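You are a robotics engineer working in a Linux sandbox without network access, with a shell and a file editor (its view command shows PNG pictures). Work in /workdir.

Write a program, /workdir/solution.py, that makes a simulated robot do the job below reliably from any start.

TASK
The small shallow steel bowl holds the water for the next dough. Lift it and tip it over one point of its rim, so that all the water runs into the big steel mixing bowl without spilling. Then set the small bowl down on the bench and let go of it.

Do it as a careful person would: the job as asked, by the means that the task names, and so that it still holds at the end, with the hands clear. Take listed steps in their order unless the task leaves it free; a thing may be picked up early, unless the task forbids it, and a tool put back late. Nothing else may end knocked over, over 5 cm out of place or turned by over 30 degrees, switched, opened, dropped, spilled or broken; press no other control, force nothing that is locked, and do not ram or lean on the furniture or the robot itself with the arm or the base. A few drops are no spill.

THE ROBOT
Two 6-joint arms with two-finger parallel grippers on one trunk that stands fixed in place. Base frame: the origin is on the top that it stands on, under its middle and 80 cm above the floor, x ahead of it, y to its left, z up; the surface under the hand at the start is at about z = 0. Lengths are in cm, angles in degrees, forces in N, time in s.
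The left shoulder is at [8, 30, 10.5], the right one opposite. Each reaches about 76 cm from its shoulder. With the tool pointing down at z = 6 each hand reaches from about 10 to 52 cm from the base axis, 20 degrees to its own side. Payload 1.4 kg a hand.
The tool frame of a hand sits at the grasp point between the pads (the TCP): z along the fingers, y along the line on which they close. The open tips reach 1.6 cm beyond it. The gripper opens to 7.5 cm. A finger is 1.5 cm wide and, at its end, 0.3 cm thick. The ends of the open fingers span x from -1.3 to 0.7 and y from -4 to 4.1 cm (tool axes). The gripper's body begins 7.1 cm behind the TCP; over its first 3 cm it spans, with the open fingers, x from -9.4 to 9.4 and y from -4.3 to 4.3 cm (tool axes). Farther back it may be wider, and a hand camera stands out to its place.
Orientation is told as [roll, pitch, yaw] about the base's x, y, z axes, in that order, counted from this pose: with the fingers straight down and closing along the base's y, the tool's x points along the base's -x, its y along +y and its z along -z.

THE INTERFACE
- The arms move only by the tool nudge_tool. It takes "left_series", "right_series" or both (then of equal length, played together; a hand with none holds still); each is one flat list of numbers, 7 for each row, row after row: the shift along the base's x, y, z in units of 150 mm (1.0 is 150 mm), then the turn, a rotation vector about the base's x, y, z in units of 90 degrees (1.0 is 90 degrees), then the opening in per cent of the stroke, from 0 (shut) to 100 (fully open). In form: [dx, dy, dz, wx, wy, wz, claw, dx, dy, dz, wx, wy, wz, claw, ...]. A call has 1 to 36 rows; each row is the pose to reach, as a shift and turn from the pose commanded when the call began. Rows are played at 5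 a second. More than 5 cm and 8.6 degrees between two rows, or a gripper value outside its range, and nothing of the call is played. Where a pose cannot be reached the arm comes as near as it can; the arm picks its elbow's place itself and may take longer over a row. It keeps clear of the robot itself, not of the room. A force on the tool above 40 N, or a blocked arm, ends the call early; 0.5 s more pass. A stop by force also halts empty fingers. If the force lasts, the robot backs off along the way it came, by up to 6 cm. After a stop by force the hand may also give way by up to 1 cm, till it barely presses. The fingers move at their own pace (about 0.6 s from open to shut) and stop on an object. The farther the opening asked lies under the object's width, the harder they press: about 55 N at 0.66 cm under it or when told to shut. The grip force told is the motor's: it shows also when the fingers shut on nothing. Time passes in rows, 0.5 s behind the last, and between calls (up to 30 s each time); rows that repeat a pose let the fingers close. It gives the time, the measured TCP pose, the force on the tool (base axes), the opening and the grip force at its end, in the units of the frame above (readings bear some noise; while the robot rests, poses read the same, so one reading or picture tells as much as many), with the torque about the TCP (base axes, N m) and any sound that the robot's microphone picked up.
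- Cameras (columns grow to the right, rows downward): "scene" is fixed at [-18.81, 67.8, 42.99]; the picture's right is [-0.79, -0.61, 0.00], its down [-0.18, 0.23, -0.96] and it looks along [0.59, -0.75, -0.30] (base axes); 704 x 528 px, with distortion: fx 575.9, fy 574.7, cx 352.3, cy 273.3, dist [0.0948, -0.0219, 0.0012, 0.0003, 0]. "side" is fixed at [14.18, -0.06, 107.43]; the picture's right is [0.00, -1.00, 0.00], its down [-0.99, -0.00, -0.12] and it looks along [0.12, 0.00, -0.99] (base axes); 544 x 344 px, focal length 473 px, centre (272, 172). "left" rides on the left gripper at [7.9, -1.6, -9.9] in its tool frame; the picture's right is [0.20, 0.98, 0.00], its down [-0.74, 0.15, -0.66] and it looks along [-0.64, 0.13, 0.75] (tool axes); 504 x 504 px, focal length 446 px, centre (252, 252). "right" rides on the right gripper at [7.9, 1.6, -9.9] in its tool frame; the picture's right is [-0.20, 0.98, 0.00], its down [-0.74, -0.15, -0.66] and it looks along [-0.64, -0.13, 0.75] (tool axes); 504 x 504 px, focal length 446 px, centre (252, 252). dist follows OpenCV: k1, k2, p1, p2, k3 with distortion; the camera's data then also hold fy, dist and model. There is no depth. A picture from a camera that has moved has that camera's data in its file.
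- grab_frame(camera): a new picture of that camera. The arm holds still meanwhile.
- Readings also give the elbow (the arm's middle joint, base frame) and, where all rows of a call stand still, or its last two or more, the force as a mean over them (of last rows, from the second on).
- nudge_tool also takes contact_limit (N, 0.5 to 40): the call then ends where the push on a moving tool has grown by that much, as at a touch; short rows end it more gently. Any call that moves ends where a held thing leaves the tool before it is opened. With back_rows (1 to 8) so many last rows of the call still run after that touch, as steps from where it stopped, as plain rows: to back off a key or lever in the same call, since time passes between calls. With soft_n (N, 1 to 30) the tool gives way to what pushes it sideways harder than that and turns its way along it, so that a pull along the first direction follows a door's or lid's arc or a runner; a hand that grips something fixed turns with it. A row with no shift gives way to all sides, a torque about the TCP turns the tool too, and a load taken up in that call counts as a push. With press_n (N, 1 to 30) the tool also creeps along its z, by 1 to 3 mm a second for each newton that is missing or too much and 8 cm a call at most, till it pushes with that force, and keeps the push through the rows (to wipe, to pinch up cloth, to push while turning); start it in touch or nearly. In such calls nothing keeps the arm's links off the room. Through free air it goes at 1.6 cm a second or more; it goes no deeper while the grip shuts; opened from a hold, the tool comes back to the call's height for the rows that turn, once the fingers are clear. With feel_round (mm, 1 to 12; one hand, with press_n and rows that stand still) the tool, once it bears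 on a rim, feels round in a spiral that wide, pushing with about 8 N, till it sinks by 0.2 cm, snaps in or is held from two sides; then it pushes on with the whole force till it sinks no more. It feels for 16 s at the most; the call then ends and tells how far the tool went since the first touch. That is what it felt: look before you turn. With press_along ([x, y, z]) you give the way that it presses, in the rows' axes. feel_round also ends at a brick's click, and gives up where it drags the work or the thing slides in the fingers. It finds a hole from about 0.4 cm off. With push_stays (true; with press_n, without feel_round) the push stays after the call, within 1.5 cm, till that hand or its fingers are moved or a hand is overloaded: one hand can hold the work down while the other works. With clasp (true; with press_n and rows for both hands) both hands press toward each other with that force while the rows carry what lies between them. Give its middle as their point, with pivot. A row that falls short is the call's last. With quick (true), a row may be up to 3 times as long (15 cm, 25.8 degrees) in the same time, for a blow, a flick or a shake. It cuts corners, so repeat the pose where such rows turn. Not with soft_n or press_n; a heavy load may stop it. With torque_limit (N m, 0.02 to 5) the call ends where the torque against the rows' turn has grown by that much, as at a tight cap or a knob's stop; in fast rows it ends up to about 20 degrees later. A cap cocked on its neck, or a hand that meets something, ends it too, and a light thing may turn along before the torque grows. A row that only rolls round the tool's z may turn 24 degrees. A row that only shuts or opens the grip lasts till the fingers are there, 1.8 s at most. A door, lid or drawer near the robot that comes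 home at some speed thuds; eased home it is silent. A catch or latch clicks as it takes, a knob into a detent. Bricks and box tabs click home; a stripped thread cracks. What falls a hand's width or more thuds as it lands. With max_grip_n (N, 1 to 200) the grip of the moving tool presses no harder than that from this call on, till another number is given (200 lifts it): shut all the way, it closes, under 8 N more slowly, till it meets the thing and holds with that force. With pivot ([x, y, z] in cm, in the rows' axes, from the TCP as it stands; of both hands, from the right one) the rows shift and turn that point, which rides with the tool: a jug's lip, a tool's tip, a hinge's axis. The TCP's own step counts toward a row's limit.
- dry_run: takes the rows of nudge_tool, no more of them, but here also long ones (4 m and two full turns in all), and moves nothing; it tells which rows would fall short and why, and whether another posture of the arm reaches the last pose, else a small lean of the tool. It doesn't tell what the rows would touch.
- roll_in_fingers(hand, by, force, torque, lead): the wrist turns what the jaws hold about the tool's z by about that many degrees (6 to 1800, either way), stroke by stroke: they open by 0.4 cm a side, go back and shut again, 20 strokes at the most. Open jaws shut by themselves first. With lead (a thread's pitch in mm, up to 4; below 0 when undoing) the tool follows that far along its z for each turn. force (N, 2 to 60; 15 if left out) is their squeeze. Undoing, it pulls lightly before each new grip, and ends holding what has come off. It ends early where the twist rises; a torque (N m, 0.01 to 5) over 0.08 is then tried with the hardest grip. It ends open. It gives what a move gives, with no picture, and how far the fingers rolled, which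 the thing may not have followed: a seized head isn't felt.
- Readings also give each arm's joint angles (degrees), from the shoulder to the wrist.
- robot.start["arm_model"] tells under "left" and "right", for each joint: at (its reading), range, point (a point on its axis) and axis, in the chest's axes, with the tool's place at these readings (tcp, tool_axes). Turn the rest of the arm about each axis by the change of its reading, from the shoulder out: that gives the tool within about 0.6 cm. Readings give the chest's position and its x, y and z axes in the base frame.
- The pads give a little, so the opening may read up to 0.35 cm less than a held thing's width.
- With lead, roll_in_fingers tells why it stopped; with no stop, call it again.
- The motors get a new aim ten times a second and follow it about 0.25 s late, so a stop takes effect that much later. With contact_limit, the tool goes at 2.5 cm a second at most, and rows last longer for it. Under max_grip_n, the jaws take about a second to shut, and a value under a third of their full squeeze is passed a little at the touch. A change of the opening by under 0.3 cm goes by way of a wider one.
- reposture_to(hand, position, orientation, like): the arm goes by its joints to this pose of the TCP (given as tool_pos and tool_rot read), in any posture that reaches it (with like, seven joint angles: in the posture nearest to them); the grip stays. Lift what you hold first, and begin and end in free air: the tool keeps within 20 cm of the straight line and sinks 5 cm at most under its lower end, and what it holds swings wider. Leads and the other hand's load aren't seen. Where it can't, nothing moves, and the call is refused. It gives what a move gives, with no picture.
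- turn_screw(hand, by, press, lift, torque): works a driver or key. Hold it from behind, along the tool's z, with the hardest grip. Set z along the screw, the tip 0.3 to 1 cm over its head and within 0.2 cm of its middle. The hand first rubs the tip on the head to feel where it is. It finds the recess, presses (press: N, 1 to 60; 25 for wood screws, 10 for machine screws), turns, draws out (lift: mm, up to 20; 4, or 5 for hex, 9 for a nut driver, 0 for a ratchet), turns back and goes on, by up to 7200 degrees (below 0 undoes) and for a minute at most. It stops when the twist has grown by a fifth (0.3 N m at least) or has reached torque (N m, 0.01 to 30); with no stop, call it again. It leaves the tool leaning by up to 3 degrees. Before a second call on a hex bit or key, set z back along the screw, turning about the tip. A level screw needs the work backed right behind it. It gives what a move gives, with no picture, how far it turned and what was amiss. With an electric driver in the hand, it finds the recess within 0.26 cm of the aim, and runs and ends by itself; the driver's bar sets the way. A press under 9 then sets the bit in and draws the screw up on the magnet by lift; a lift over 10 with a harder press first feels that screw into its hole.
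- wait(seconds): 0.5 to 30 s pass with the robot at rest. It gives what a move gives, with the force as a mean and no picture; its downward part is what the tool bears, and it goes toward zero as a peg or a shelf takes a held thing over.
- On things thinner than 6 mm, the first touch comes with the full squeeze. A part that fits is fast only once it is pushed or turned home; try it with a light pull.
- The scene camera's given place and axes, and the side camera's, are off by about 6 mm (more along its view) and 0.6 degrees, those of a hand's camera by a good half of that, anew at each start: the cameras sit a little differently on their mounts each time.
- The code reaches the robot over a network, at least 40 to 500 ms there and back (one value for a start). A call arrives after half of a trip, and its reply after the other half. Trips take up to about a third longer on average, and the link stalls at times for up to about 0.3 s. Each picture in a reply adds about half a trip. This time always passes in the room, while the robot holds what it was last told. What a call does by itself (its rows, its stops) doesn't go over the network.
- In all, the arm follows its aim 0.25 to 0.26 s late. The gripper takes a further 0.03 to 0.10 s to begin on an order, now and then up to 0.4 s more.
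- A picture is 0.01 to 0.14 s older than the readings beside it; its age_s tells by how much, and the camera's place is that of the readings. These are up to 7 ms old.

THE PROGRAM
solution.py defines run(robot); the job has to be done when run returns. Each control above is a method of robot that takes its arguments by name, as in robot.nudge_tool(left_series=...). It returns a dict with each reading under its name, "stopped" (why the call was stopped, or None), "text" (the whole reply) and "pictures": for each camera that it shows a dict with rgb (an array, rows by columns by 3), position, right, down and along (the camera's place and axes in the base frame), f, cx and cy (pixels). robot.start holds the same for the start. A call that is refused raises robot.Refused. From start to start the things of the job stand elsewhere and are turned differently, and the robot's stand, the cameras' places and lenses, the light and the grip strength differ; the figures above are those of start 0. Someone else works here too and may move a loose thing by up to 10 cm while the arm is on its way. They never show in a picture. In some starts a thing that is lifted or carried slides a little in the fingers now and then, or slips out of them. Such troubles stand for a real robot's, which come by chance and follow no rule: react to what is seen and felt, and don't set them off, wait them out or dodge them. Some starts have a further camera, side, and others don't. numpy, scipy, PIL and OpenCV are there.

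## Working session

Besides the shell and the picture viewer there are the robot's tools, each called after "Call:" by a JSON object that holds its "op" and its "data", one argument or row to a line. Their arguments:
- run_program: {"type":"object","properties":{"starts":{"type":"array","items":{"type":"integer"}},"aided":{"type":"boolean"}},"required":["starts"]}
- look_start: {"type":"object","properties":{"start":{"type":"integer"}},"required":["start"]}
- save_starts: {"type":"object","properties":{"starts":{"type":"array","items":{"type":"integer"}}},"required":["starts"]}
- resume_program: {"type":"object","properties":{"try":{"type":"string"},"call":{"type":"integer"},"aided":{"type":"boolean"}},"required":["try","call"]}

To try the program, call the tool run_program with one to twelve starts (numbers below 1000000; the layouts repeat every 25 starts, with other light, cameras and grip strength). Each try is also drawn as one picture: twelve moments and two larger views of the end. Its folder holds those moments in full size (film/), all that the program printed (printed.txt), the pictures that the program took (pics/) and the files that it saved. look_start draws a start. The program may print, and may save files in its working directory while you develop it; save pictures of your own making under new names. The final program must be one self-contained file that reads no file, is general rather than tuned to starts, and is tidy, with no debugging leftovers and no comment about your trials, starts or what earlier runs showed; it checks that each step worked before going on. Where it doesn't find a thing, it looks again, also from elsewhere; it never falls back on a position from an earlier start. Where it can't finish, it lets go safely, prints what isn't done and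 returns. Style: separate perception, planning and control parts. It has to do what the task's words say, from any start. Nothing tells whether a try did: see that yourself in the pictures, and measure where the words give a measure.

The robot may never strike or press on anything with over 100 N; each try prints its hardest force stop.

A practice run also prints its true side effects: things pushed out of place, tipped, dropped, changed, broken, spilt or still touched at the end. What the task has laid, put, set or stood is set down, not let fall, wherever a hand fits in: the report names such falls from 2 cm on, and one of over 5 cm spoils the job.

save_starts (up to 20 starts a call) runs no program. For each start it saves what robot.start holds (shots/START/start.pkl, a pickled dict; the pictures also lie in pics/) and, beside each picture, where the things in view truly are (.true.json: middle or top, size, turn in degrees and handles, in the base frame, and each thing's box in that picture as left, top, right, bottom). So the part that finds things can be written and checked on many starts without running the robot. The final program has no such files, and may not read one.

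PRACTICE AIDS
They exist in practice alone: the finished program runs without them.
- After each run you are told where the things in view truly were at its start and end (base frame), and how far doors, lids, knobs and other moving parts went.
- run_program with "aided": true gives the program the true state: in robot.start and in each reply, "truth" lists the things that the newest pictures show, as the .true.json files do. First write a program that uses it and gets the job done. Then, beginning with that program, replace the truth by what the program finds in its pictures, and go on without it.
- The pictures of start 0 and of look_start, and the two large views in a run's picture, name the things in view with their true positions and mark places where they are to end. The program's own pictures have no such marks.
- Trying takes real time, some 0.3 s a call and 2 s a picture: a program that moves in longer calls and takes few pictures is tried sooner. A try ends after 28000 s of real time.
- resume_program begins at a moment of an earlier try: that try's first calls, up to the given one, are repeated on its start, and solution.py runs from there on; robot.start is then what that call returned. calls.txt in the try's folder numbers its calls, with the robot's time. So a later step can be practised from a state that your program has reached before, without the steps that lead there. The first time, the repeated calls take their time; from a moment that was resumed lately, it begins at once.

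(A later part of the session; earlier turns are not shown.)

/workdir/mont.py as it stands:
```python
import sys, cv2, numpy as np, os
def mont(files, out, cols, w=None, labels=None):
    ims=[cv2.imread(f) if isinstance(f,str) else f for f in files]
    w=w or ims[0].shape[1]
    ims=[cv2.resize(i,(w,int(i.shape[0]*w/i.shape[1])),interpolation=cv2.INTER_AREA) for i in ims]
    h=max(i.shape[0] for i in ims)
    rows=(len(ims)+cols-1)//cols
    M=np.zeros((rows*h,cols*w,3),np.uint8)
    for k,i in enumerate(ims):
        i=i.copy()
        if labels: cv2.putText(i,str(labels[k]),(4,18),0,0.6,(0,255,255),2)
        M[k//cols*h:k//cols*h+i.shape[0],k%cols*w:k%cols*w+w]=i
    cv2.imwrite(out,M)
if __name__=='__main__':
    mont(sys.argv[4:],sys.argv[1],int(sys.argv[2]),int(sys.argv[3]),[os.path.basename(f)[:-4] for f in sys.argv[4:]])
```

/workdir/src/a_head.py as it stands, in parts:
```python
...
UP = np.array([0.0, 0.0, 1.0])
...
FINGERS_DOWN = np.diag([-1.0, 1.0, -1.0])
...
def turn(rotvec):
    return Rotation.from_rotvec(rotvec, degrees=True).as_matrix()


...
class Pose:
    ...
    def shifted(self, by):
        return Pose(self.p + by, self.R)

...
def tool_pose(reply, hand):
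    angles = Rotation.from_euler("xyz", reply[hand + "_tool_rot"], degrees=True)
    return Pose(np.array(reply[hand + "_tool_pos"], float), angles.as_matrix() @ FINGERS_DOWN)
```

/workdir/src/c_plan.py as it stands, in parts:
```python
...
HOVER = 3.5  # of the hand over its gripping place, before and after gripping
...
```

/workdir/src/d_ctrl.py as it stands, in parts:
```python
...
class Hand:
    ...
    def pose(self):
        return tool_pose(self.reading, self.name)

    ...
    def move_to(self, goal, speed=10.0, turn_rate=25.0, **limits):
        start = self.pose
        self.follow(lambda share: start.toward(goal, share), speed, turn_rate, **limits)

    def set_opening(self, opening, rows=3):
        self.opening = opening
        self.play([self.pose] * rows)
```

```bash
cd /workdir && cat > src/x_exp.py <<'E'

def run(robot):
    hand = Hand(robot, "left")
    def show(tag):
        o = robot.grab_frame(camera="left")
        r = hand.reading
        print(tag, 't', r.get('time'), r.get('left_tool_pos'), 'gap', r.get('left_finger_gap'), r.get('left_grip_force'), [(t['centre'], t['tilt'], t['yaw']) for t in o['truth'] if 'small' in t['name']])
    hand.reading = robot.wait(seconds=0.5)
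    show('start')
    def ramp(a, b, n, **kw):
        rows = [[0, 0, 0, 0, 0, 0, c] for c in np.linspace(a, b, n + 1)[1:]]
        hand.reading = robot.nudge_tool(left_series=np.ravel(rows).tolist(), **kw)
        hand.opening = b
        show('ramp %s' % b)
    ramp(40, 20, 10)
    ramp(20, 14, 10)
    ramp(14, 9, 10)
    ramp(9, 4, 15)
    ramp(4, 0, 10)
    hand.move_to(hand.pose.shifted(HOVER * UP), speed=3.0)
    show('lift')
    robot.grab_frame(camera='scene')
E
cat src/a_head.py src/b_perc.py src/c_plan.py src/d_ctrl.py src/x_exp.py > solution.py
```

```text
(no output)
```

Call:
{"op": "resume_program", "data": {
  "try": "005_start0",
  "call": 10,
  "aided": true
}}

```text
start 0: the program ran to its end; ended at 32 s after 15 calls; force stops 0; side effects: spilled 49 ml or g; something was spilt; picture: runs/006_start0/film.png
truly, at the start (base frame, cm): small steel bowl middle [25.1, 23.5, 2.1], turned 38.0 degrees; steel mixing bowl middle [36.7, -7.1, 6.3], turned -143.0 degrees; open bag of flour middle [53.0, -43.0, 9.4], turned -98.0 degrees; sunflower oil bottle middle [59.0, 35.0, 13.7], turned -80.0 degrees; sponge middle [21.0, -37.0, 1.6]; lid middle [59.0, 35.0, 26.8], turned -80.0 degrees; bread bags box middle [41.0, 62.0, 12.0], turned -94.0 degrees; dial middle [19.0, 55.0, 4.8], turned to 0.0 degrees (shut 0.0, open 355.0); kitchen timer middle [19.0, 55.0, 1.7], turned -90.0 degrees
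truly, at the end (base frame, cm): small steel bowl middle [25.4, 23.5, 2.1], turned 36.0 degrees; steel mixing bowl middle [36.7, -7.1, 6.3], turned -143.0 degrees; sponge middle [21.0, -37.0, 1.6]; open bag of flour middle [53.0, -43.0, 9.4], turned -98.0 degrees; dial middle [19.0, 55.0, 4.8], turned to 0.0 degrees (shut 0.0, open 355.0); kitchen timer middle [19.0, 55.0, 1.7], turned -90.0 degrees; sunflower oil bottle middle [59.0, 35.0, 13.7], turned -80.0 degrees; lid middle [59.0, 35.0, 26.8], turned -80.0 degrees
truly, parts that move: dial turns from 0 (shut) to 355 (open) degrees: 0 at the start, 0 to 0 on the way, 0 at the end
start t 14.0 [25.55, 19.02, 4.08] gap 2.99 0.1 [([25.2, 22.7, 3.1], 35, 36.0)]
ramp 20 t 16.9 [25.61, 19.11, 4.09] gap 1.48 0.0 [([25.1, 23.2, 2.9], 25, 39.0)]
ramp 14 t 20.4 [25.6, 19.1, 4.08] gap 1.08 0.1 [([25.1, 23.3, 2.8], 23, 39.0)]
ramp 9 t 23.6 [25.59, 19.11, 4.08] gap 0.7 0.0 [([25.1, 23.3, 2.8], 20, 39.0)]
ramp 4 t 27.6 [25.56, 19.14, 4.08] gap 0.25 0.1 [([25.1, 23.4, 2.6], 16, 38.0)]
ramp 0 t 30.3 [25.57, 19.13, 4.05] gap 0.0 42.8 [([25.1, 23.6, 2.6], 14, 39.0)]
lift t 32.2 [25.67, 19.09, 7.59] gap 0.0 42.2 [([25.4, 23.5, 2.1], 0, 36.0)]
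```

```bash
cd /workdir && ls runs/006_start0/pics runs/006_start0; cat runs/006_start0/calls.txt; python3 mont.py v/a.png 4 420 $(ls runs/006_start0/pics/*_left.png)
```

```text
runs/006_start0:
calls.txt
film
film.png
pics
printed.txt
solution.py

runs/006_start0/pics:
012_left.json
012_left.png
015_left.json
015_left.png
017_left.json
017_left.png
020_left.json
020_left.png
022_left.json
022_left.png
025_left.json
025_left.png
027_left.json
027_left.png
029_left.json
029_left.png
030_scene.json
030_scene.png
1 2.0 s nudge_tool
2 3.4 s nudge_tool
3 3.5 s grab_frame
4 4.1 s grab_frame
5 8.4 s nudge_tool
6 8.4 s grab_frame
7 10.6 s nudge_tool
8 10.7 s grab_frame
9 12.8 s nudge_tool
10 12.9 s grab_frame
11 14.0 s wait
12 14.1 s grab_frame
13 16.9 s nudge_tool
14 17.0 s grab_frame
15 20.4 s nudge_tool
16 20.5 s grab_frame
17 23.6 s nudge_tool
18 23.7 s grab_frame
19 27.6 s nudge_tool
20 27.7 s grab_frame
21 30.3 s nudge_tool
22 30.4 s grab_frame
23 32.2 s nudge_tool
24 32.2 s grab_frame
25 32.4 s grab_frame
```

View /workdir/v/a.png

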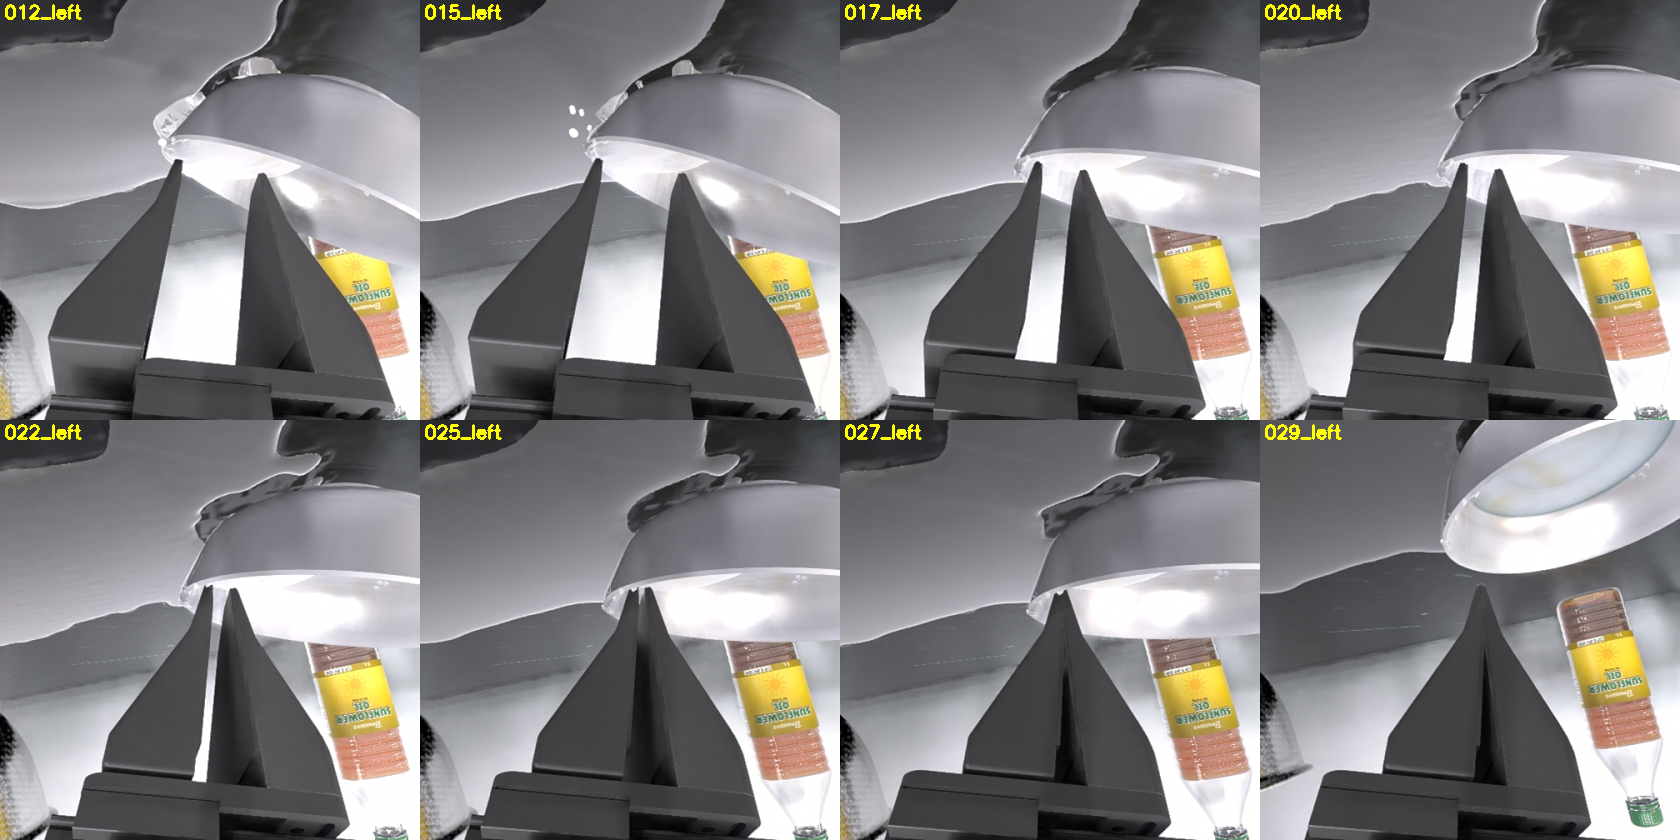

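View /workdir/runs/006_start0/film.png

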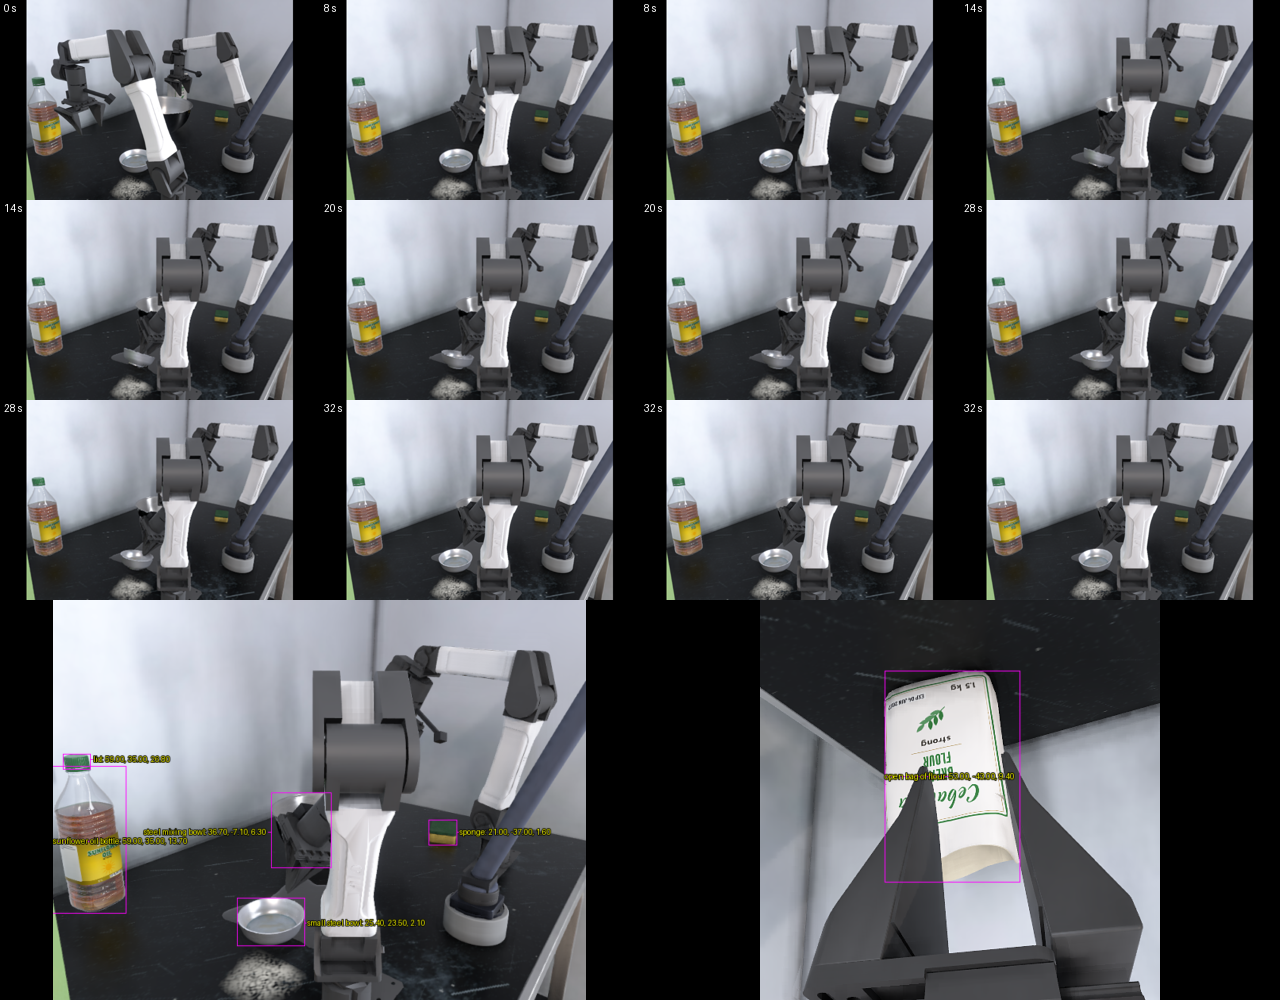

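```bash
cd /workdir && cat > src/x_exp.py <<'E'

import pickle
def run(robot):
    hand = Hand(robot, "left")
    out = []
    hand.move_to(Pose(np.array([38.0, 29.0, 24.0]), turn([0, -15, 0]) @ FINGERS_DOWN))
    hand.move_to(Pose(np.array([40.0, 15.0, 36.0]), turn([0, 0, -20]) @ turn([0, -68, 0]) @ FINGERS_DOWN))
    for c in (100, 70, 45, 15):
        hand.set_opening(c)
        o = robot.grab_frame(camera="left")
        out.append((hand.reading, o['pictures']['left']))
        print(c, hand.reading['left_finger_gap'], hand.reading['time'])
    for n, a, b in ((10, 15, 12), (10, 12, 8), (10, 8, 20), (30, 20, 5)):
        t = hand.reading['time']
        rows = [[0, 0, 0, 0, 0, 0, c] for c in np.linspace(a, b, n + 1)[1:]]
        hand.reading = robot.nudge_tool(left_series=np.ravel(rows).tolist())
        print(n, a, b, hand.reading['time'] - t, hand.reading['left_finger_gap'])
    pickle.dump(out, open('fingers.pkl', 'wb'))
E
cat src/a_head.py src/b_perc.py src/c_plan.py src/d_ctrl.py src/x_exp.py > solution.py
```

```text
(no output)
```

Call:
{"op": "run_program", "data": {
  "starts": [0,5,7,12,2,9],
  "aided": true
}}

```text
start 0: the program crashed; ended at 2 s after 1 calls; force stops 0; side effects: none; picture: runs/007_start0/film.png
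truly, at the start (base frame, cm): small steel bowl middle [25.1, 23.5, 2.1], turned 38.0 degrees; steel mixing bowl middle [36.7, -7.1, 6.3], turned -143.0 degrees; open bag of flour middle [53.0, -43.0, 9.4], turned -98.0 degrees; sunflower oil bottle middle [59.0, 35.0, 13.7], turned -80.0 degrees; sponge middle [21.0, -37.0, 1.6]; lid middle [59.0, 35.0, 26.8], turned -80.0 degrees; bread bags box middle [41.0, 62.0, 12.0], turned -94.0 degrees; dial middle [19.0, 55.0, 4.8], turned to 0.0 degrees (shut 0.0, open 355.0); kitchen timer middle [19.0, 55.0, 1.7], turned -90.0 degrees
truly, at the end (base frame, cm): small steel bowl middle [25.1, 23.5, 2.1], turned 38.0 degrees; steel mixing bowl middle [36.7, -7.1, 6.3], turned -143.0 degrees; open bag of flour middle [53.0, -43.0, 9.4], turned -98.0 degrees; lid middle [59.0, 35.0, 26.8], turned -80.0 degrees; sponge middle [21.0, -37.0, 1.6]; sunflower oil bottle middle [59.0, 35.0, 13.7], turned -80.0 degrees; bread bags box middle [41.0, 62.0, 12.0], turned -94.0 degrees; dial middle [19.0, 55.0, 4.8], turned to 0.0 degrees (shut 0.0, open 355.0); kitchen timer middle [19.0, 55.0, 1.7], turned -90.0 degrees
truly, parts that move: dial turns from 0 (shut) to 355 (open) degrees: 0 at the start, 0 to 0 on the way, 0 at the end
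Traceback (most recent call last):
  File "solution.py", line 589, in run
    hand.move_to(Pose(np.array([38.0, 29.0, 24.0]), turn([0, -15, 0]) @ FINGERS_DOWN))
    ~~~~~~~~~~~~^^^^^^^^^^^^^^^^^^^^^^^^^^^^^^^^^^^^^^^^^^^^^^^^^^^^^^^^^^^^^^^^^^^^^^
  File "solution.py", line 577, in move_to
    self.follow(lambda share: start.toward(goal, share), speed, turn_rate, **limits)
    ~~~~~~~~~~~^^^^^^^^^^^^^^^^^^^^^^^^^^^^^^^^^^^^^^^^^^^^^^^^^^^^^^^^^^^^^^^^^^^^^
  File "solution.py", line 573, in follow
    raise Trouble(f"the {self.name} arm fell short by {distance:.1f} cm, {angle:.0f} deg")
<run_path>.Trouble: the left arm fell short by 2.1 cm, 2 deg

start 5: the program ran to its end; ended at 31 s after 14 calls; force stops 0; side effects: none; picture: runs/007_start5/film.png
truly, at the start (base frame, cm): small steel bowl middle [35.0, 29.0, 2.1], turned 19.0 degrees; steel mixing bowl middle [29.4, -5.1, 6.3], turned 22.0 degrees; open bag of flour middle [53.0, -38.0, 9.4], turned -98.0 degrees; sunflower oil bottle middle [59.0, 40.0, 13.7], turned -80.0 degrees; sponge middle [21.0, -32.0, 1.6]
truly, at the end (base frame, cm): small steel bowl middle [35.0, 29.0, 2.1], turned 19.0 degrees; steel mixing bowl middle [29.4, -5.1, 6.3], turned 22.0 degrees; open bag of flour middle [53.0, -38.0, 9.4], turned -98.0 degrees; sponge middle [21.0, -32.0, 1.6]; sunflower oil bottle middle [59.0, 40.0, 13.7], turned -80.0 degrees
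100 7.51 7.0
70 5.32 9.1
45 3.42 11.2
15 1.1 13.3
10 15 12 3.1999999999999993 0.92
10 12 8 2.8999999999999986 0.65
10 8 20 3.3000000000000007 1.46
30 20 5 8.0 0.51

start 7: the program ran to its end; ended at 27 s after 14 calls; force stops 0; side effects: none; picture: runs/007_start7/film.png
truly, at the start (base frame, cm): small steel bowl middle [21.6, 24.9, 2.1], turned -54.0 degrees; steel mixing bowl middle [25.4, -6.9, 6.3], turned -160.0 degrees; open bag of flour middle [53.0, -43.0, 9.4], turned -98.0 degrees; sunflower oil bottle middle [59.0, 35.0, 13.7], turned -80.0 degrees; sponge middle [21.0, -37.0, 1.6]; lid middle [59.0, 35.0, 26.8], turned -80.0 degrees; bread bags box middle [41.0, 62.0, 12.0], turned -94.0 degrees; dial middle [19.0, 55.0, 4.8], turned to 0.0 degrees (shut 0.0, open 355.0); kitchen timer middle [19.0, 55.0, 1.7], turned -90.0 degrees
truly, at the end (base frame, cm): small steel bowl middle [21.6, 24.9, 2.1], turned -54.0 degrees; steel mixing bowl middle [25.4, -6.9, 6.3], turned -160.0 degrees; open bag of flour middle [53.0, -43.0, 9.4], turned -98.0 degrees; sponge middle [21.0, -37.0, 1.6]; lid middle [59.0, 35.0, 26.8], turned -80.0 degrees; sunflower oil bottle middle [59.0, 35.0, 13.7], turned -80.0 degrees
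truly, parts that move: dial turns from 0 (shut) to 355 (open) degrees: 0 at the start, 0 to 0 on the way, 0 at the end
100 7.49 6.6
70 5.28 8.1
45 3.39 9.6
15 1.1 11.1
10 15 12 2.700000000000001 1.01
10 12 8 3.0 0.57
10 8 20 3.099999999999998 1.5
30 20 5 7.200000000000003 0.54

start 12: the program ran to its end; ended at 29 s after 14 calls; force stops 0; side effects: none; picture: runs/007_start12/film.png
truly, at the start (base frame, cm): small steel bowl middle [38.0, 34.4, 2.1], turned 136.0 degrees; steel mixing bowl middle [21.1, -2.7, 6.3], turned 172.0 degrees; open bag of flour middle [53.0, -33.0, 9.4], turned -98.0 degrees; sponge middle [21.0, -27.0, 1.6]; sunflower oil bottle middle [59.0, 45.0, 13.7], turned -80.0 degrees
truly, at the end (base frame, cm): small steel bowl middle [38.0, 34.4, 2.1], turned 136.0 degrees; steel mixing bowl middle [21.1, -2.7, 6.3], turned 172.0 degrees; open bag of flour middle [53.0, -33.0, 9.4], turned -98.0 degrees; sponge middle [21.0, -27.0, 1.6]
100 7.52 7.0
70 5.28 8.8
45 3.42 10.7
15 1.11 12.5
10 15 12 3.0999999999999996 1.0
10 12 8 2.700000000000001 0.72
10 8 20 3.3000000000000007 1.5
30 20 5 7.5 0.44

start 2: the program crashed; ended at 2 s after 1 calls; force stops 0; side effects: none; picture: runs/007_start2/film.png
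truly, at the start (base frame, cm): small steel bowl middle [20.3, 18.5, 2.1], turned -14.0 degrees; steel mixing bowl middle [31.0, -15.2, 6.3], turned 160.0 degrees; sunflower oil bottle middle [59.0, 30.0, 13.7], turned -80.0 degrees; open bag of flour middle [53.0, -48.0, 9.4], turned -98.0 degrees; sponge middle [21.0, -42.0, 1.6]; bread bags box middle [41.0, 57.0, 12.0], turned -94.0 degrees; dial middle [19.0, 50.0, 4.8], turned to 0.0 degrees (shut 0.0, open 355.0); kitchen timer middle [19.0, 50.0, 1.7], turned -90.0 degrees
truly, at the end (base frame, cm): small steel bowl middle [20.3, 18.5, 2.1], turned -14.0 degrees; steel mixing bowl middle [31.0, -15.2, 6.3], turned 160.0 degrees; open bag of flour middle [53.0, -48.0, 9.4], turned -98.0 degrees; sunflower oil bottle middle [59.0, 30.0, 13.7], turned -80.0 degrees; sponge middle [21.0, -42.0, 1.6]; bread bags box middle [41.0, 57.0, 12.0], turned -94.0 degrees; dial middle [19.0, 50.0, 4.8], turned to 0.0 degrees (shut 0.0, open 355.0); kitchen timer middle [19.0, 50.0, 1.7], turned -90.0 degrees
truly, parts that move: dial turns from 0 (shut) to 355 (open) degrees: 0 at the start, 0 to 0 on the way, 0 at the end
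Traceback (most recent call last):
  File "solution.py", line 589, in run
    hand.move_to(Pose(np.array([38.0, 29.0, 24.0]), turn([0, -15, 0]) @ FINGERS_DOWN))
    ~~~~~~~~~~~~^^^^^^^^^^^^^^^^^^^^^^^^^^^^^^^^^^^^^^^^^^^^^^^^^^^^^^^^^^^^^^^^^^^^^^
  File "solution.py", line 577, in move_to
    self.follow(lambda share: start.toward(goal, share), speed, turn_rate, **limits)
    ~~~~~~~~~~~^^^^^^^^^^^^^^^^^^^^^^^^^^^^^^^^^^^^^^^^^^^^^^^^^^^^^^^^^^^^^^^^^^^^^
  File "solution.py", line 573, in follow
    raise Trouble(f"the {self.name} arm fell short by {distance:.1f} cm, {angle:.0f} deg")
<run_path>.Trouble: the left arm fell short by 2.0 cm, 2 deg

start 9: the program ran to its end; ended at 28 s after 14 calls; force stops 0; side effects: none; picture: runs/007_start9/film.png
truly, at the start (base frame, cm): small steel bowl middle [23.3, 35.4, 2.1], turned 131.0 degrees; steel mixing bowl middle [35.8, 2.5, 6.3], turned -57.0 degrees; open bag of flour middle [53.0, -33.0, 9.4], turned -98.0 degrees; sponge middle [21.0, -27.0, 1.6]; sunflower oil bottle middle [59.0, 45.0, 13.7], turned -80.0 degrees; dial middle [19.0, 65.0, 4.8], turned to 0.0 degrees (shut 0.0, open 355.0); bread bags box middle [41.0, 72.0, 12.0], turned -94.0 degrees; kitchen timer middle [19.0, 65.0, 1.7], turned -90.0 degrees
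truly, at the end (base frame, cm): small steel bowl middle [23.3, 35.4, 2.1], turned 131.0 degrees; steel mixing bowl middle [35.8, 2.5, 6.3], turned -57.0 degrees; open bag of flour middle [53.0, -33.0, 9.4], turned -98.0 degrees; sponge middle [21.0, -27.0, 1.6]; sunflower oil bottle middle [59.0, 45.0, 13.7], turned -80.0 degrees
truly, parts that move: dial turns from 0 (shut) to 355 (open) degrees: 0 at the start, 0 to 0 on the way, 0 at the end
100 7.51 6.5
70 5.29 8.2
45 3.38 9.9
15 1.1 11.5
10 15 12 2.9000000000000004 1.03
10 12 8 3.0999999999999996 0.65
10 8 20 2.6999999999999993 1.52
30 20 5 7.400000000000002 0.52
```

```bash
cd /workdir && python3 mont.py v/a.png 4 420 $(for s in 5 7 12 9; do ls runs/007_start$s/pics/*_left.png | tail -4; done)
```

```text
(no output)
```

View /workdir/v/a.png

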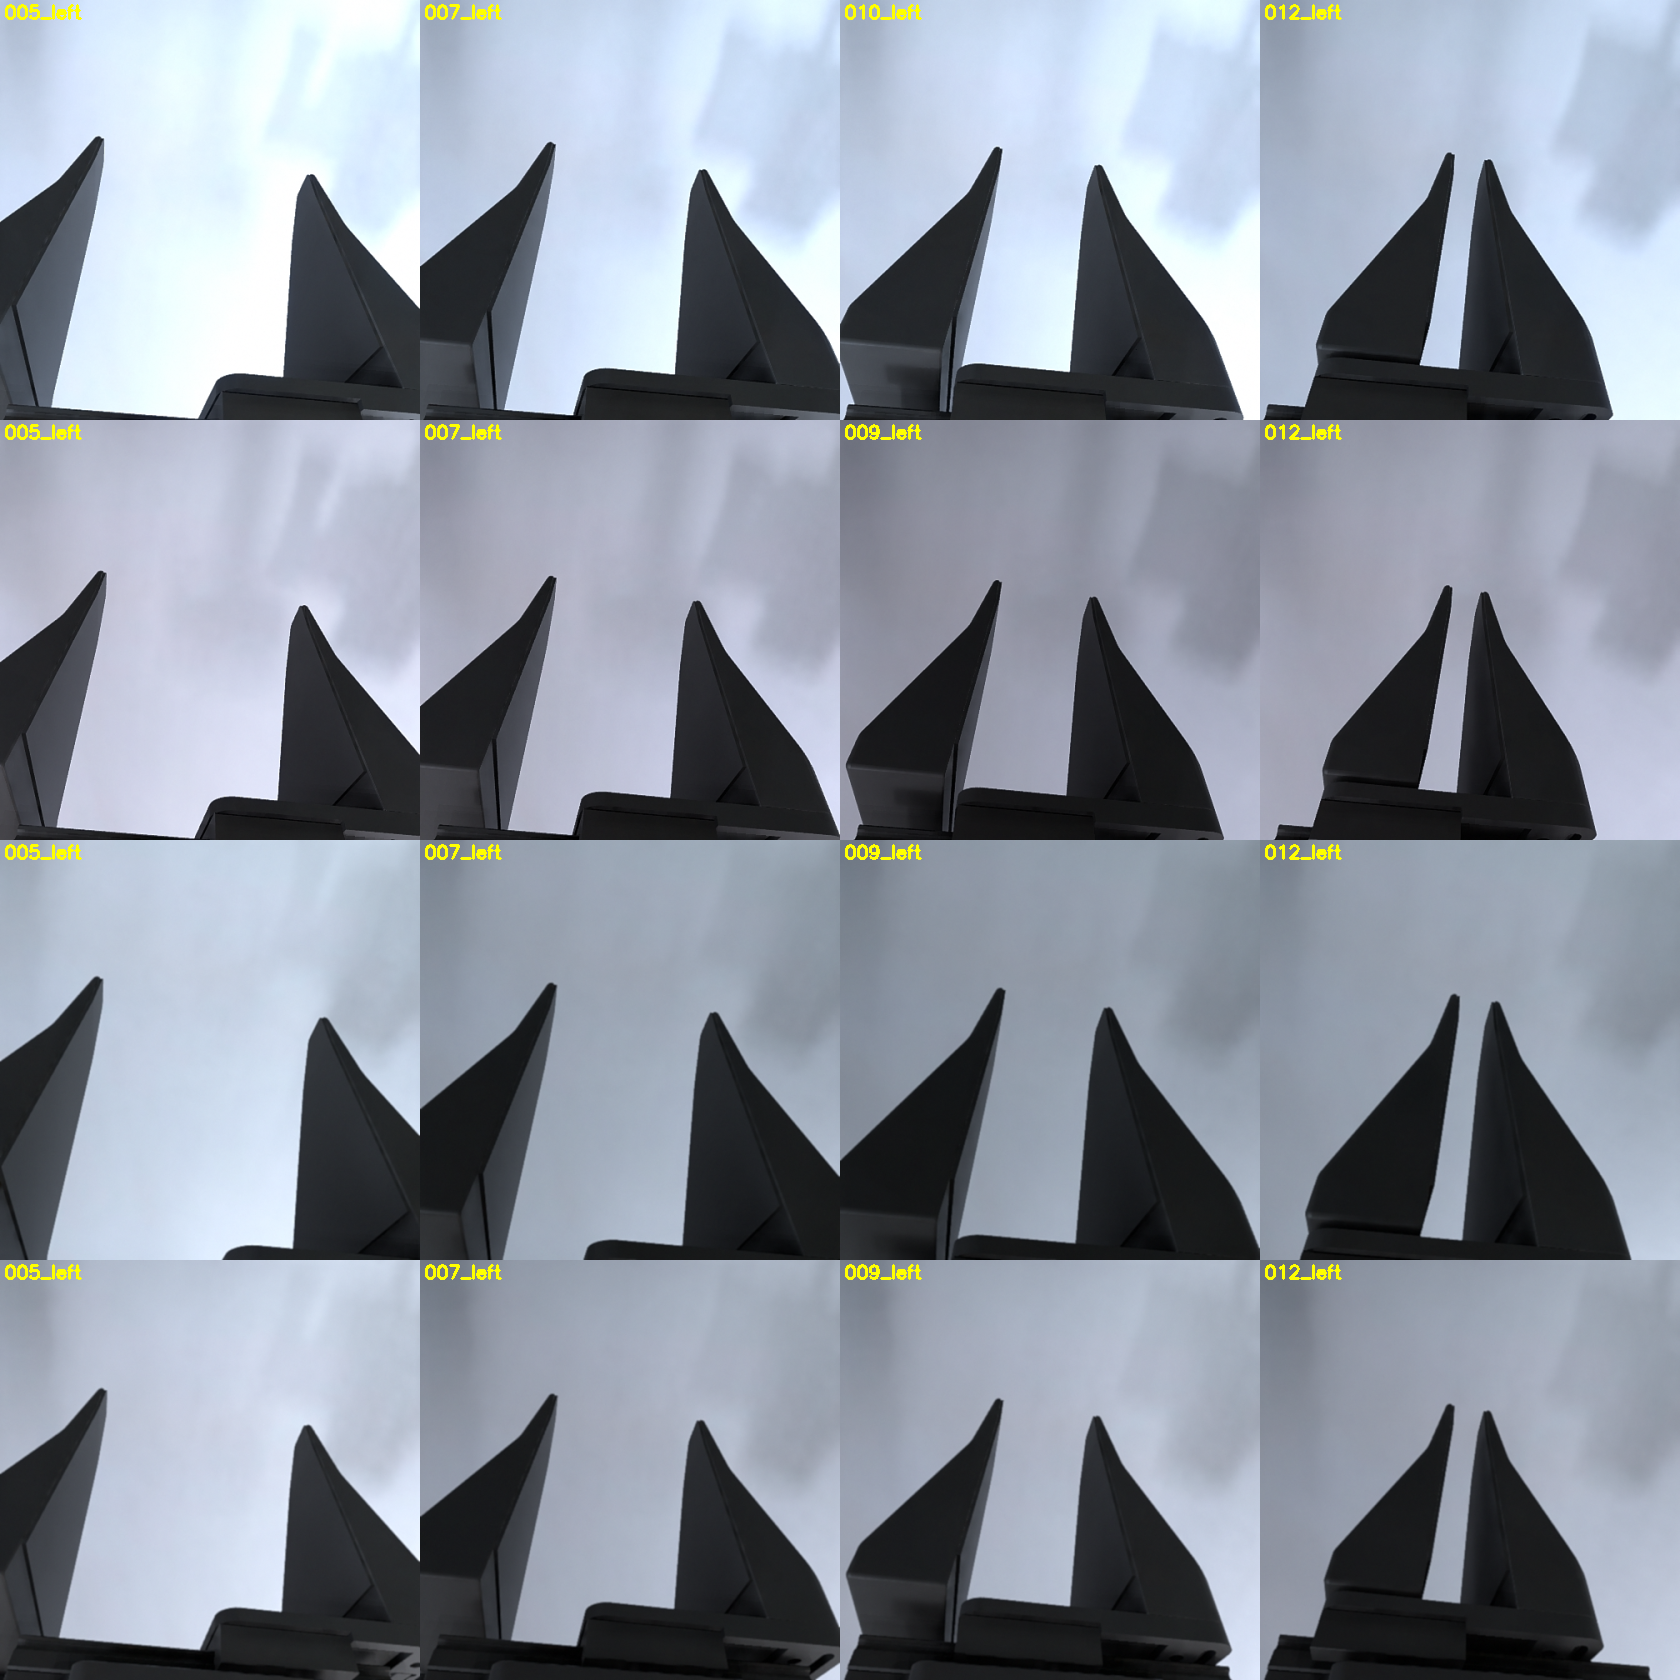

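```bash
cd /workdir && python3 - <<'E'
import pickle,cv2,numpy as np
from mont import mont
exec(open('src/a_head.py').read())
for s in (5,7,12,9):
    D=pickle.load(open(f'runs/007_start{s}/fingers.pkl','rb'))
    r,p=D[0]
    T=tool_pose(r,'left')
    print(s,{k:v for k,v in p.items() if k not in('rgb',)}.keys(),p['f'],p['cx'],p['cy'],(T.R.T@(np.array(p['position'])-T.p)).round(2),(np.array([p['right'],p['down'],p['along']])@T.R).round(3).tolist())
D=pickle.load(open('runs/007_start5/fingers.pkl','rb'))
im=D[1][1]['rgb'][:,:,::-1].astype(np.float32)
im=(255*(im/255)**0.55).astype(np.uint8)
a=cv2.resize(im[150:270,90:210],None,fx=6,fy=6,interpolation=cv2.INTER_CUBIC)
b=cv2.resize(im[180:300,290:410],None,fx=6,fy=6,interpolation=cv2.INTER_CUBIC)
mont([a,b],'v/a.png',2)
E
```

```text
5 dict_keys(['position', 'right', 'down', 'along', 'f', 'cx', 'cy', 'age_s']) 445.5 252.0 252.0 [ 7.89 -1.58 -9.98] [[0.203, 0.979, 0.001], [-0.738, 0.154, -0.657], [-0.644, 0.133, 0.754]]
7 dict_keys(['position', 'right', 'down', 'along', 'f', 'cx', 'cy', 'age_s']) 445.5 252.0 252.0 [ 7.81 -1.61 -9.91] [[0.202, 0.979, 0.0], [-0.738, 0.152, -0.657], [-0.643, 0.133, 0.754]]
12 dict_keys(['position', 'right', 'down', 'along', 'f', 'cx', 'cy', 'age_s']) 445.5 252.0 252.0 [ 7.84 -1.73 -9.94] [[0.204, 0.979, 0.001], [-0.738, 0.154, -0.656], [-0.643, 0.133, 0.754]]
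9 dict_keys(['position', 'right', 'down', 'along', 'f', 'cx', 'cy', 'age_s']) 445.5 252.0 252.0 [ 7.87 -1.7  -9.99] [[0.204, 0.979, -0.001], [-0.738, 0.153, -0.657], [-0.643, 0.134, 0.754]]
```

View /workdir/v/a.png

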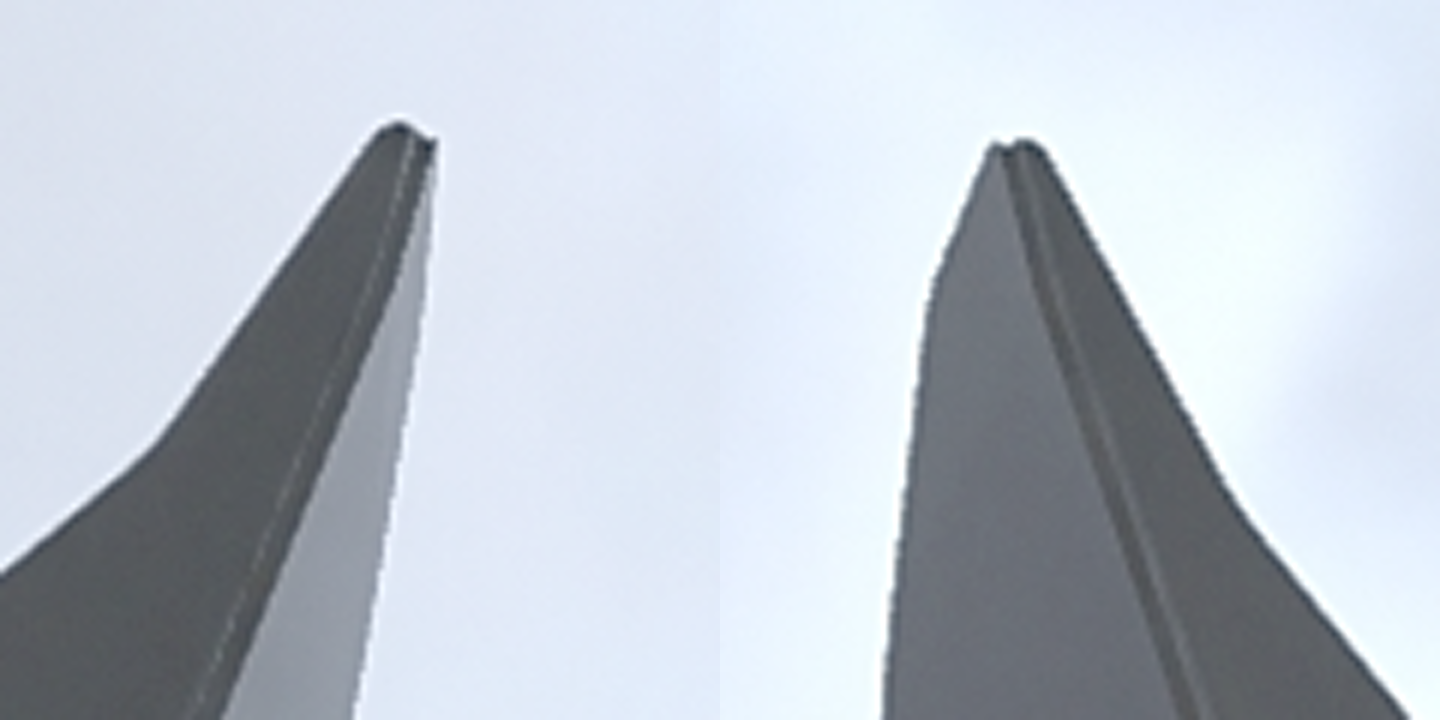

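```bash
cd /workdir && cat > fb.py <<'E'
import pickle,cv2,numpy as np
from scipy.optimize import least_squares
from mont import mont
exec(open('src/a_head.py').read())
np.set_printoptions(precision=3,suppress=True,linewidth=200)
C0=np.array([7.9,-1.6,-9.9]); A0=np.array([[0.203,0.979,0.0],[-0.738,0.153,-0.657],[-0.6435,0.133,0.754]])
u,_,vt=np.linalg.svd(A0);A0=u@vt
def proj(P,dt,dr):
    L=(P-C0-dt)@(turn(dr)@A0.T)
    return 445.5*L[...,:2]/L[...,2:]+252
data=[]
for si,s in enumerate((5,7,12,9)):
    for r,p in pickle.load(open(f'runs/007_start{s}/fingers.pkl','rb')):
        g=p['rgb'].astype(np.float32).mean(2)
        g4=cv2.resize(g,None,fx=4,fy=4,interpolation=cv2.INTER_LINEAR)
        bg=cv2.dilate(cv2.GaussianBlur(g4,(0,0),4),np.ones((41,41)));fg=cv2.erode(cv2.GaussianBlur(g4,(0,0),4),np.ones((21,21)))
        m=((g4<(bg+fg)/2)&(bg-fg>35)|(g4<70)).astype(np.uint8)
        m=cv2.morphologyEx(m,cv2.MORPH_CLOSE,np.ones((5,5)))
        cs,_=cv2.findContours(m,cv2.RETR_EXTERNAL,cv2.CHAIN_APPROX_NONE)
        c=np.vstack([c[:,0] for c in cs if len(c)>400]).astype(float)
        c=(c[::6]+0.5)/4
        c=c[(c[:,0]>3)&(c[:,0]<501)&(c[:,1]<350)]
        data.append((si,r['left_finger_gap'],c,p['rgb']))
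# vertices: F2 F1 T1 T2 B C  (x, y from pad, z)
V0=np.array([[-3.0,0,-5],[-1.0,0,1.2],[0.1,0,1.6],[0.1,0.25,1.6],[0.5,0.8,-0.5],[1.5,2.4,-4.5]])
def verts(v):
    V=V0.copy();V[0,0]=v[0];V[1,0]=v[1];V[1,2]=v[2];V[2,0]=V[3,0]=v[3];V[3,1]=v[4];V[4]=v[5:8];V[5,:2]=v[8:10];return V
v0=np.array([-3,-1,1.2,0.1,0.25,0.5,0.8,-0.5,1.5,2.4])
def lines(V,gap,dt,dr):
    return [proj((V+[0,gap/2,0])*[1,sg,1],dt,dr) for sg in(-1,1)]
def dist(c,L):
    a=np.vstack([l[:-1] for l in L]);b=np.vstack([l[1:] for l in L])
    t=np.clip(((c[:,None]-a)*(b-a)).sum(-1)/((b-a)**2).sum(-1),0,1)
    return np.linalg.norm(c[:,None]-a-t[...,None]*(b-a),axis=-1).min(1)
def res(x):
    V=verts(x[:10]);cam=x[10:].reshape(4,6)
    r=[dist(c,lines(V,gap,cam[si,:3],cam[si,3:])) for si,gap,c,_ in data if gap>2]
    return np.r_[np.concatenate(r),(cam/[0.4,0.4,0.4,0.35,0.35,0.35]).ravel()*0.7]
x=np.r_[v0,np.zeros(24)]
for fs in(20,5,1):
    x=least_squares(res,x,loss='soft_l1',f_scale=fs,diff_step=None,x_scale=0.1,max_nfev=40).x
    print(fs,np.median(np.abs(res(x))),np.percentile(np.abs(res(x)),90))
V=verts(x[:10]);cam=x[10:].reshape(4,6);print(V);print(cam)
ims=[]
for si,gap,c,rgb in data:
    im=np.ascontiguousarray(rgb[:,:,::-1])
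    for l in lines(V,gap,cam[si,:3],cam[si,3:]): cv2.polylines(im,[((l-0.5)*16).astype(np.int32)],False,(0,0,255),1,cv2.LINE_AA,4)
    ims.append(im)
mont(ims[:4]+ims[8:12],'v/a.png',4)
E
python3 fb.py
```

```text
20 0.7987268814088601 3.341268557893612
5 0.5045520939241296 2.2388743068108936
1 0.35464555979504475 1.991071296903339
[[-8.702  0.    -5.   ]
 [ 5.729  0.     2.185]
 [ 6.802  0.     1.6  ]
 [ 6.802  0.258  1.6  ]
 [ 5.548  0.733 -0.814]
 [ 3.538  2.552 -4.5  ]]
[[-0.035 -0.    -1.921 -0.416 27.745 -0.356]
 [ 0.414  0.072 -2.446 -0.058 28.063 -0.047]
 [-0.151 -0.173 -0.841 -0.614 28.07  -0.927]
 [-0.258  0.066 -2.35  -0.31  27.616 -0.11 ]]
```

View /workdir/v/a.png

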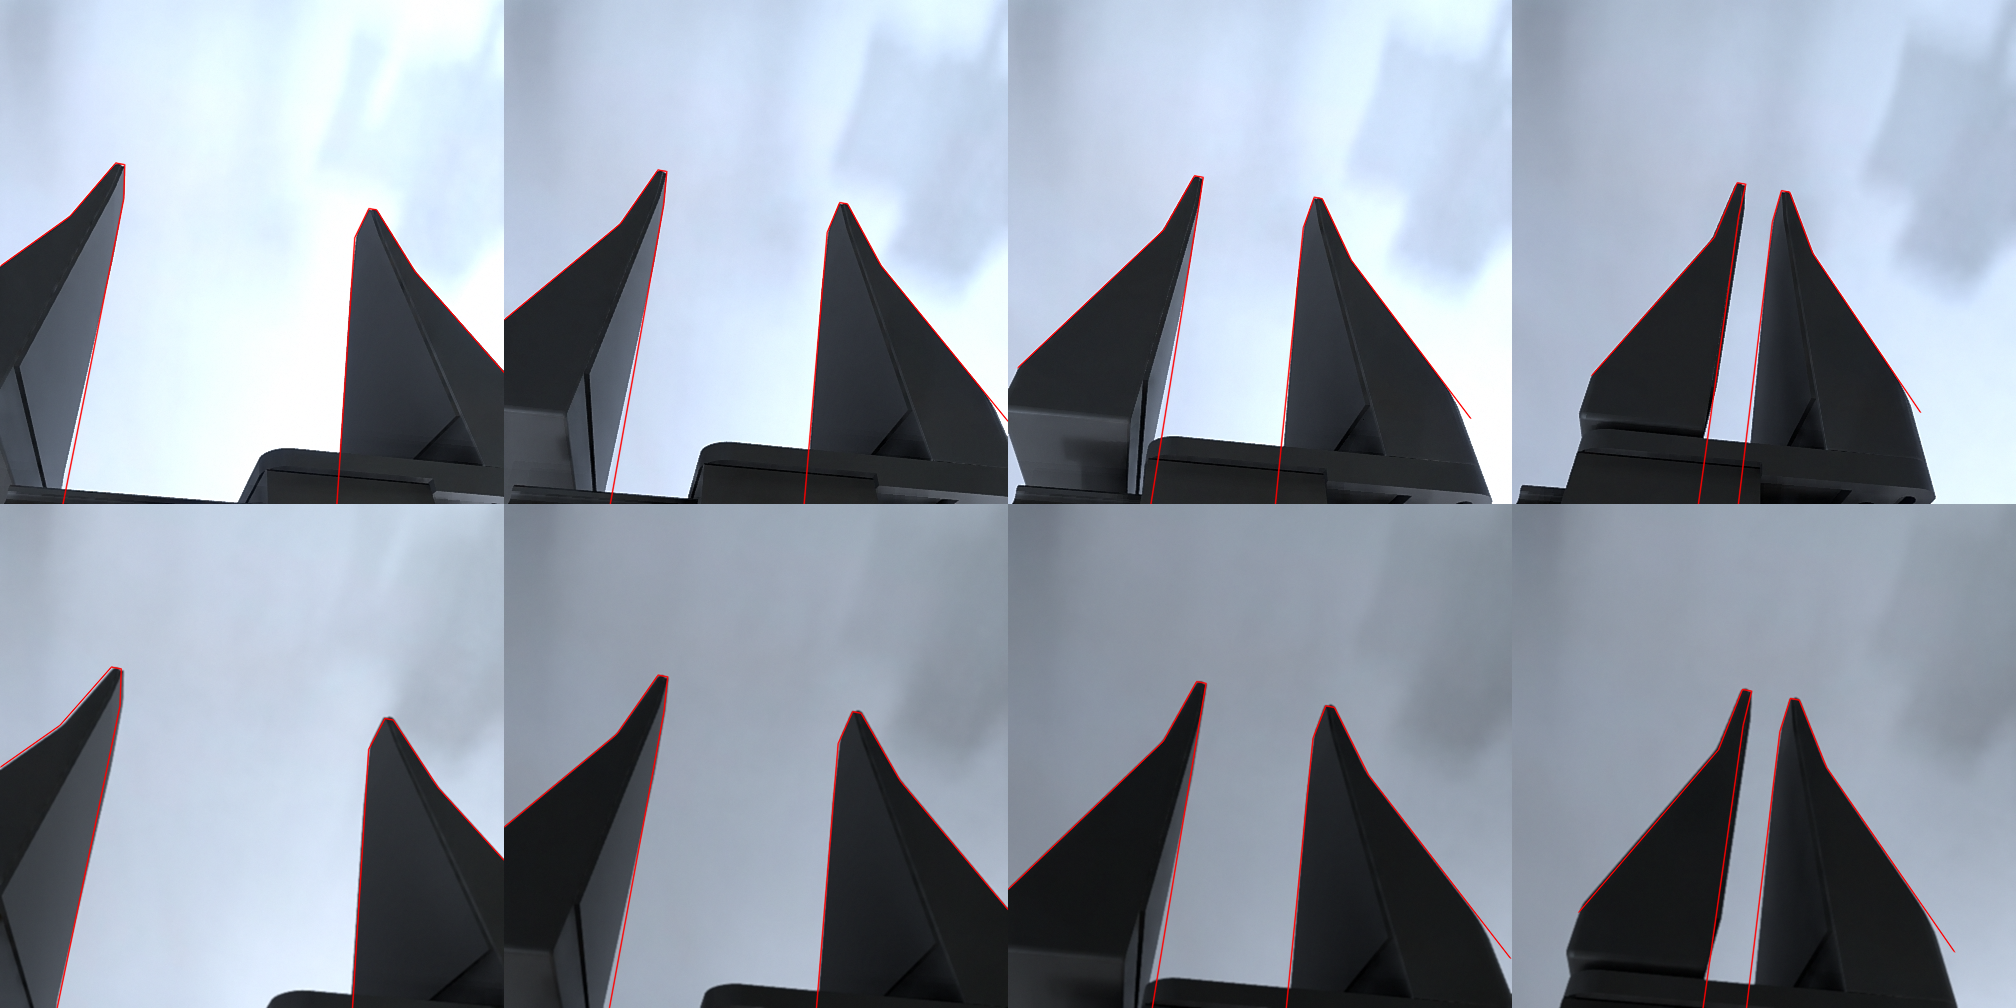

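```bash
cd /workdir && python3 - <<'E'
s=open('fb.py').read()
s=s.replace("V[4]=v[5:8];V[5,:2]=v[8:10];return V","V[4]=v[5:8];V[5,:2]=v[8:10];V[0,1]=v[10];V[1,1]=v[11];V[2,1]=v[12];return V")
s=s.replace("1.5,2.4])\ndef lines","1.5,2.4,0.1,0,0])\ndef lines").replace("x[:10]","x[:13]").replace("x[10:]","x[13:]")
s=s.replace("return np.r_[np.concatenate(r),(cam/[0.4,0.4,0.4,0.35,0.35,0.35]).ravel()*0.7]","r=np.concatenate(r);r=np.sqrt(2*FS*(np.sqrt(FS*FS+r*r)-FS))\n    return np.r_[r,(cam/[0.4,0.4,0.4,0.35,0.35,0.35]).ravel()*0.7,cam[:,3:].mean(0)*50,cam[:,0].mean()*50]")
s=s.replace("x=least_squares(res,x,loss='soft_l1',f_scale=fs,diff_step=None,x_scale=0.1,max_nfev=40).x","FS=fs;x=least_squares(res,x,x_scale=0.1,max_nfev=40).x")
open('fb.py','w').write(s)
E
python3 fb.py
```

```text
20 0.7540054986556168 2.9867547671295718
5 0.5455005841215276 1.948694691606969
1 0.3844169543039935 1.289355630700125
[[-6.834  0.266 -5.   ]
 [-0.458 -0.038  1.73 ]
 [ 0.782 -0.051  1.6  ]
 [ 0.782  0.215  1.6  ]
 [ 0.649  0.737 -0.835]
 [ 0.525  2.379 -4.5  ]]
[[-0.013  0.078  0.348 -0.287 -0.118  0.019]
 [ 0.655  0.141  0.108 -0.007  0.032  0.319]
 [-0.617 -0.099  1.228 -0.385  0.29  -0.517]
 [-0.025  0.17  -0.122 -0.179 -0.195  0.356]]
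```

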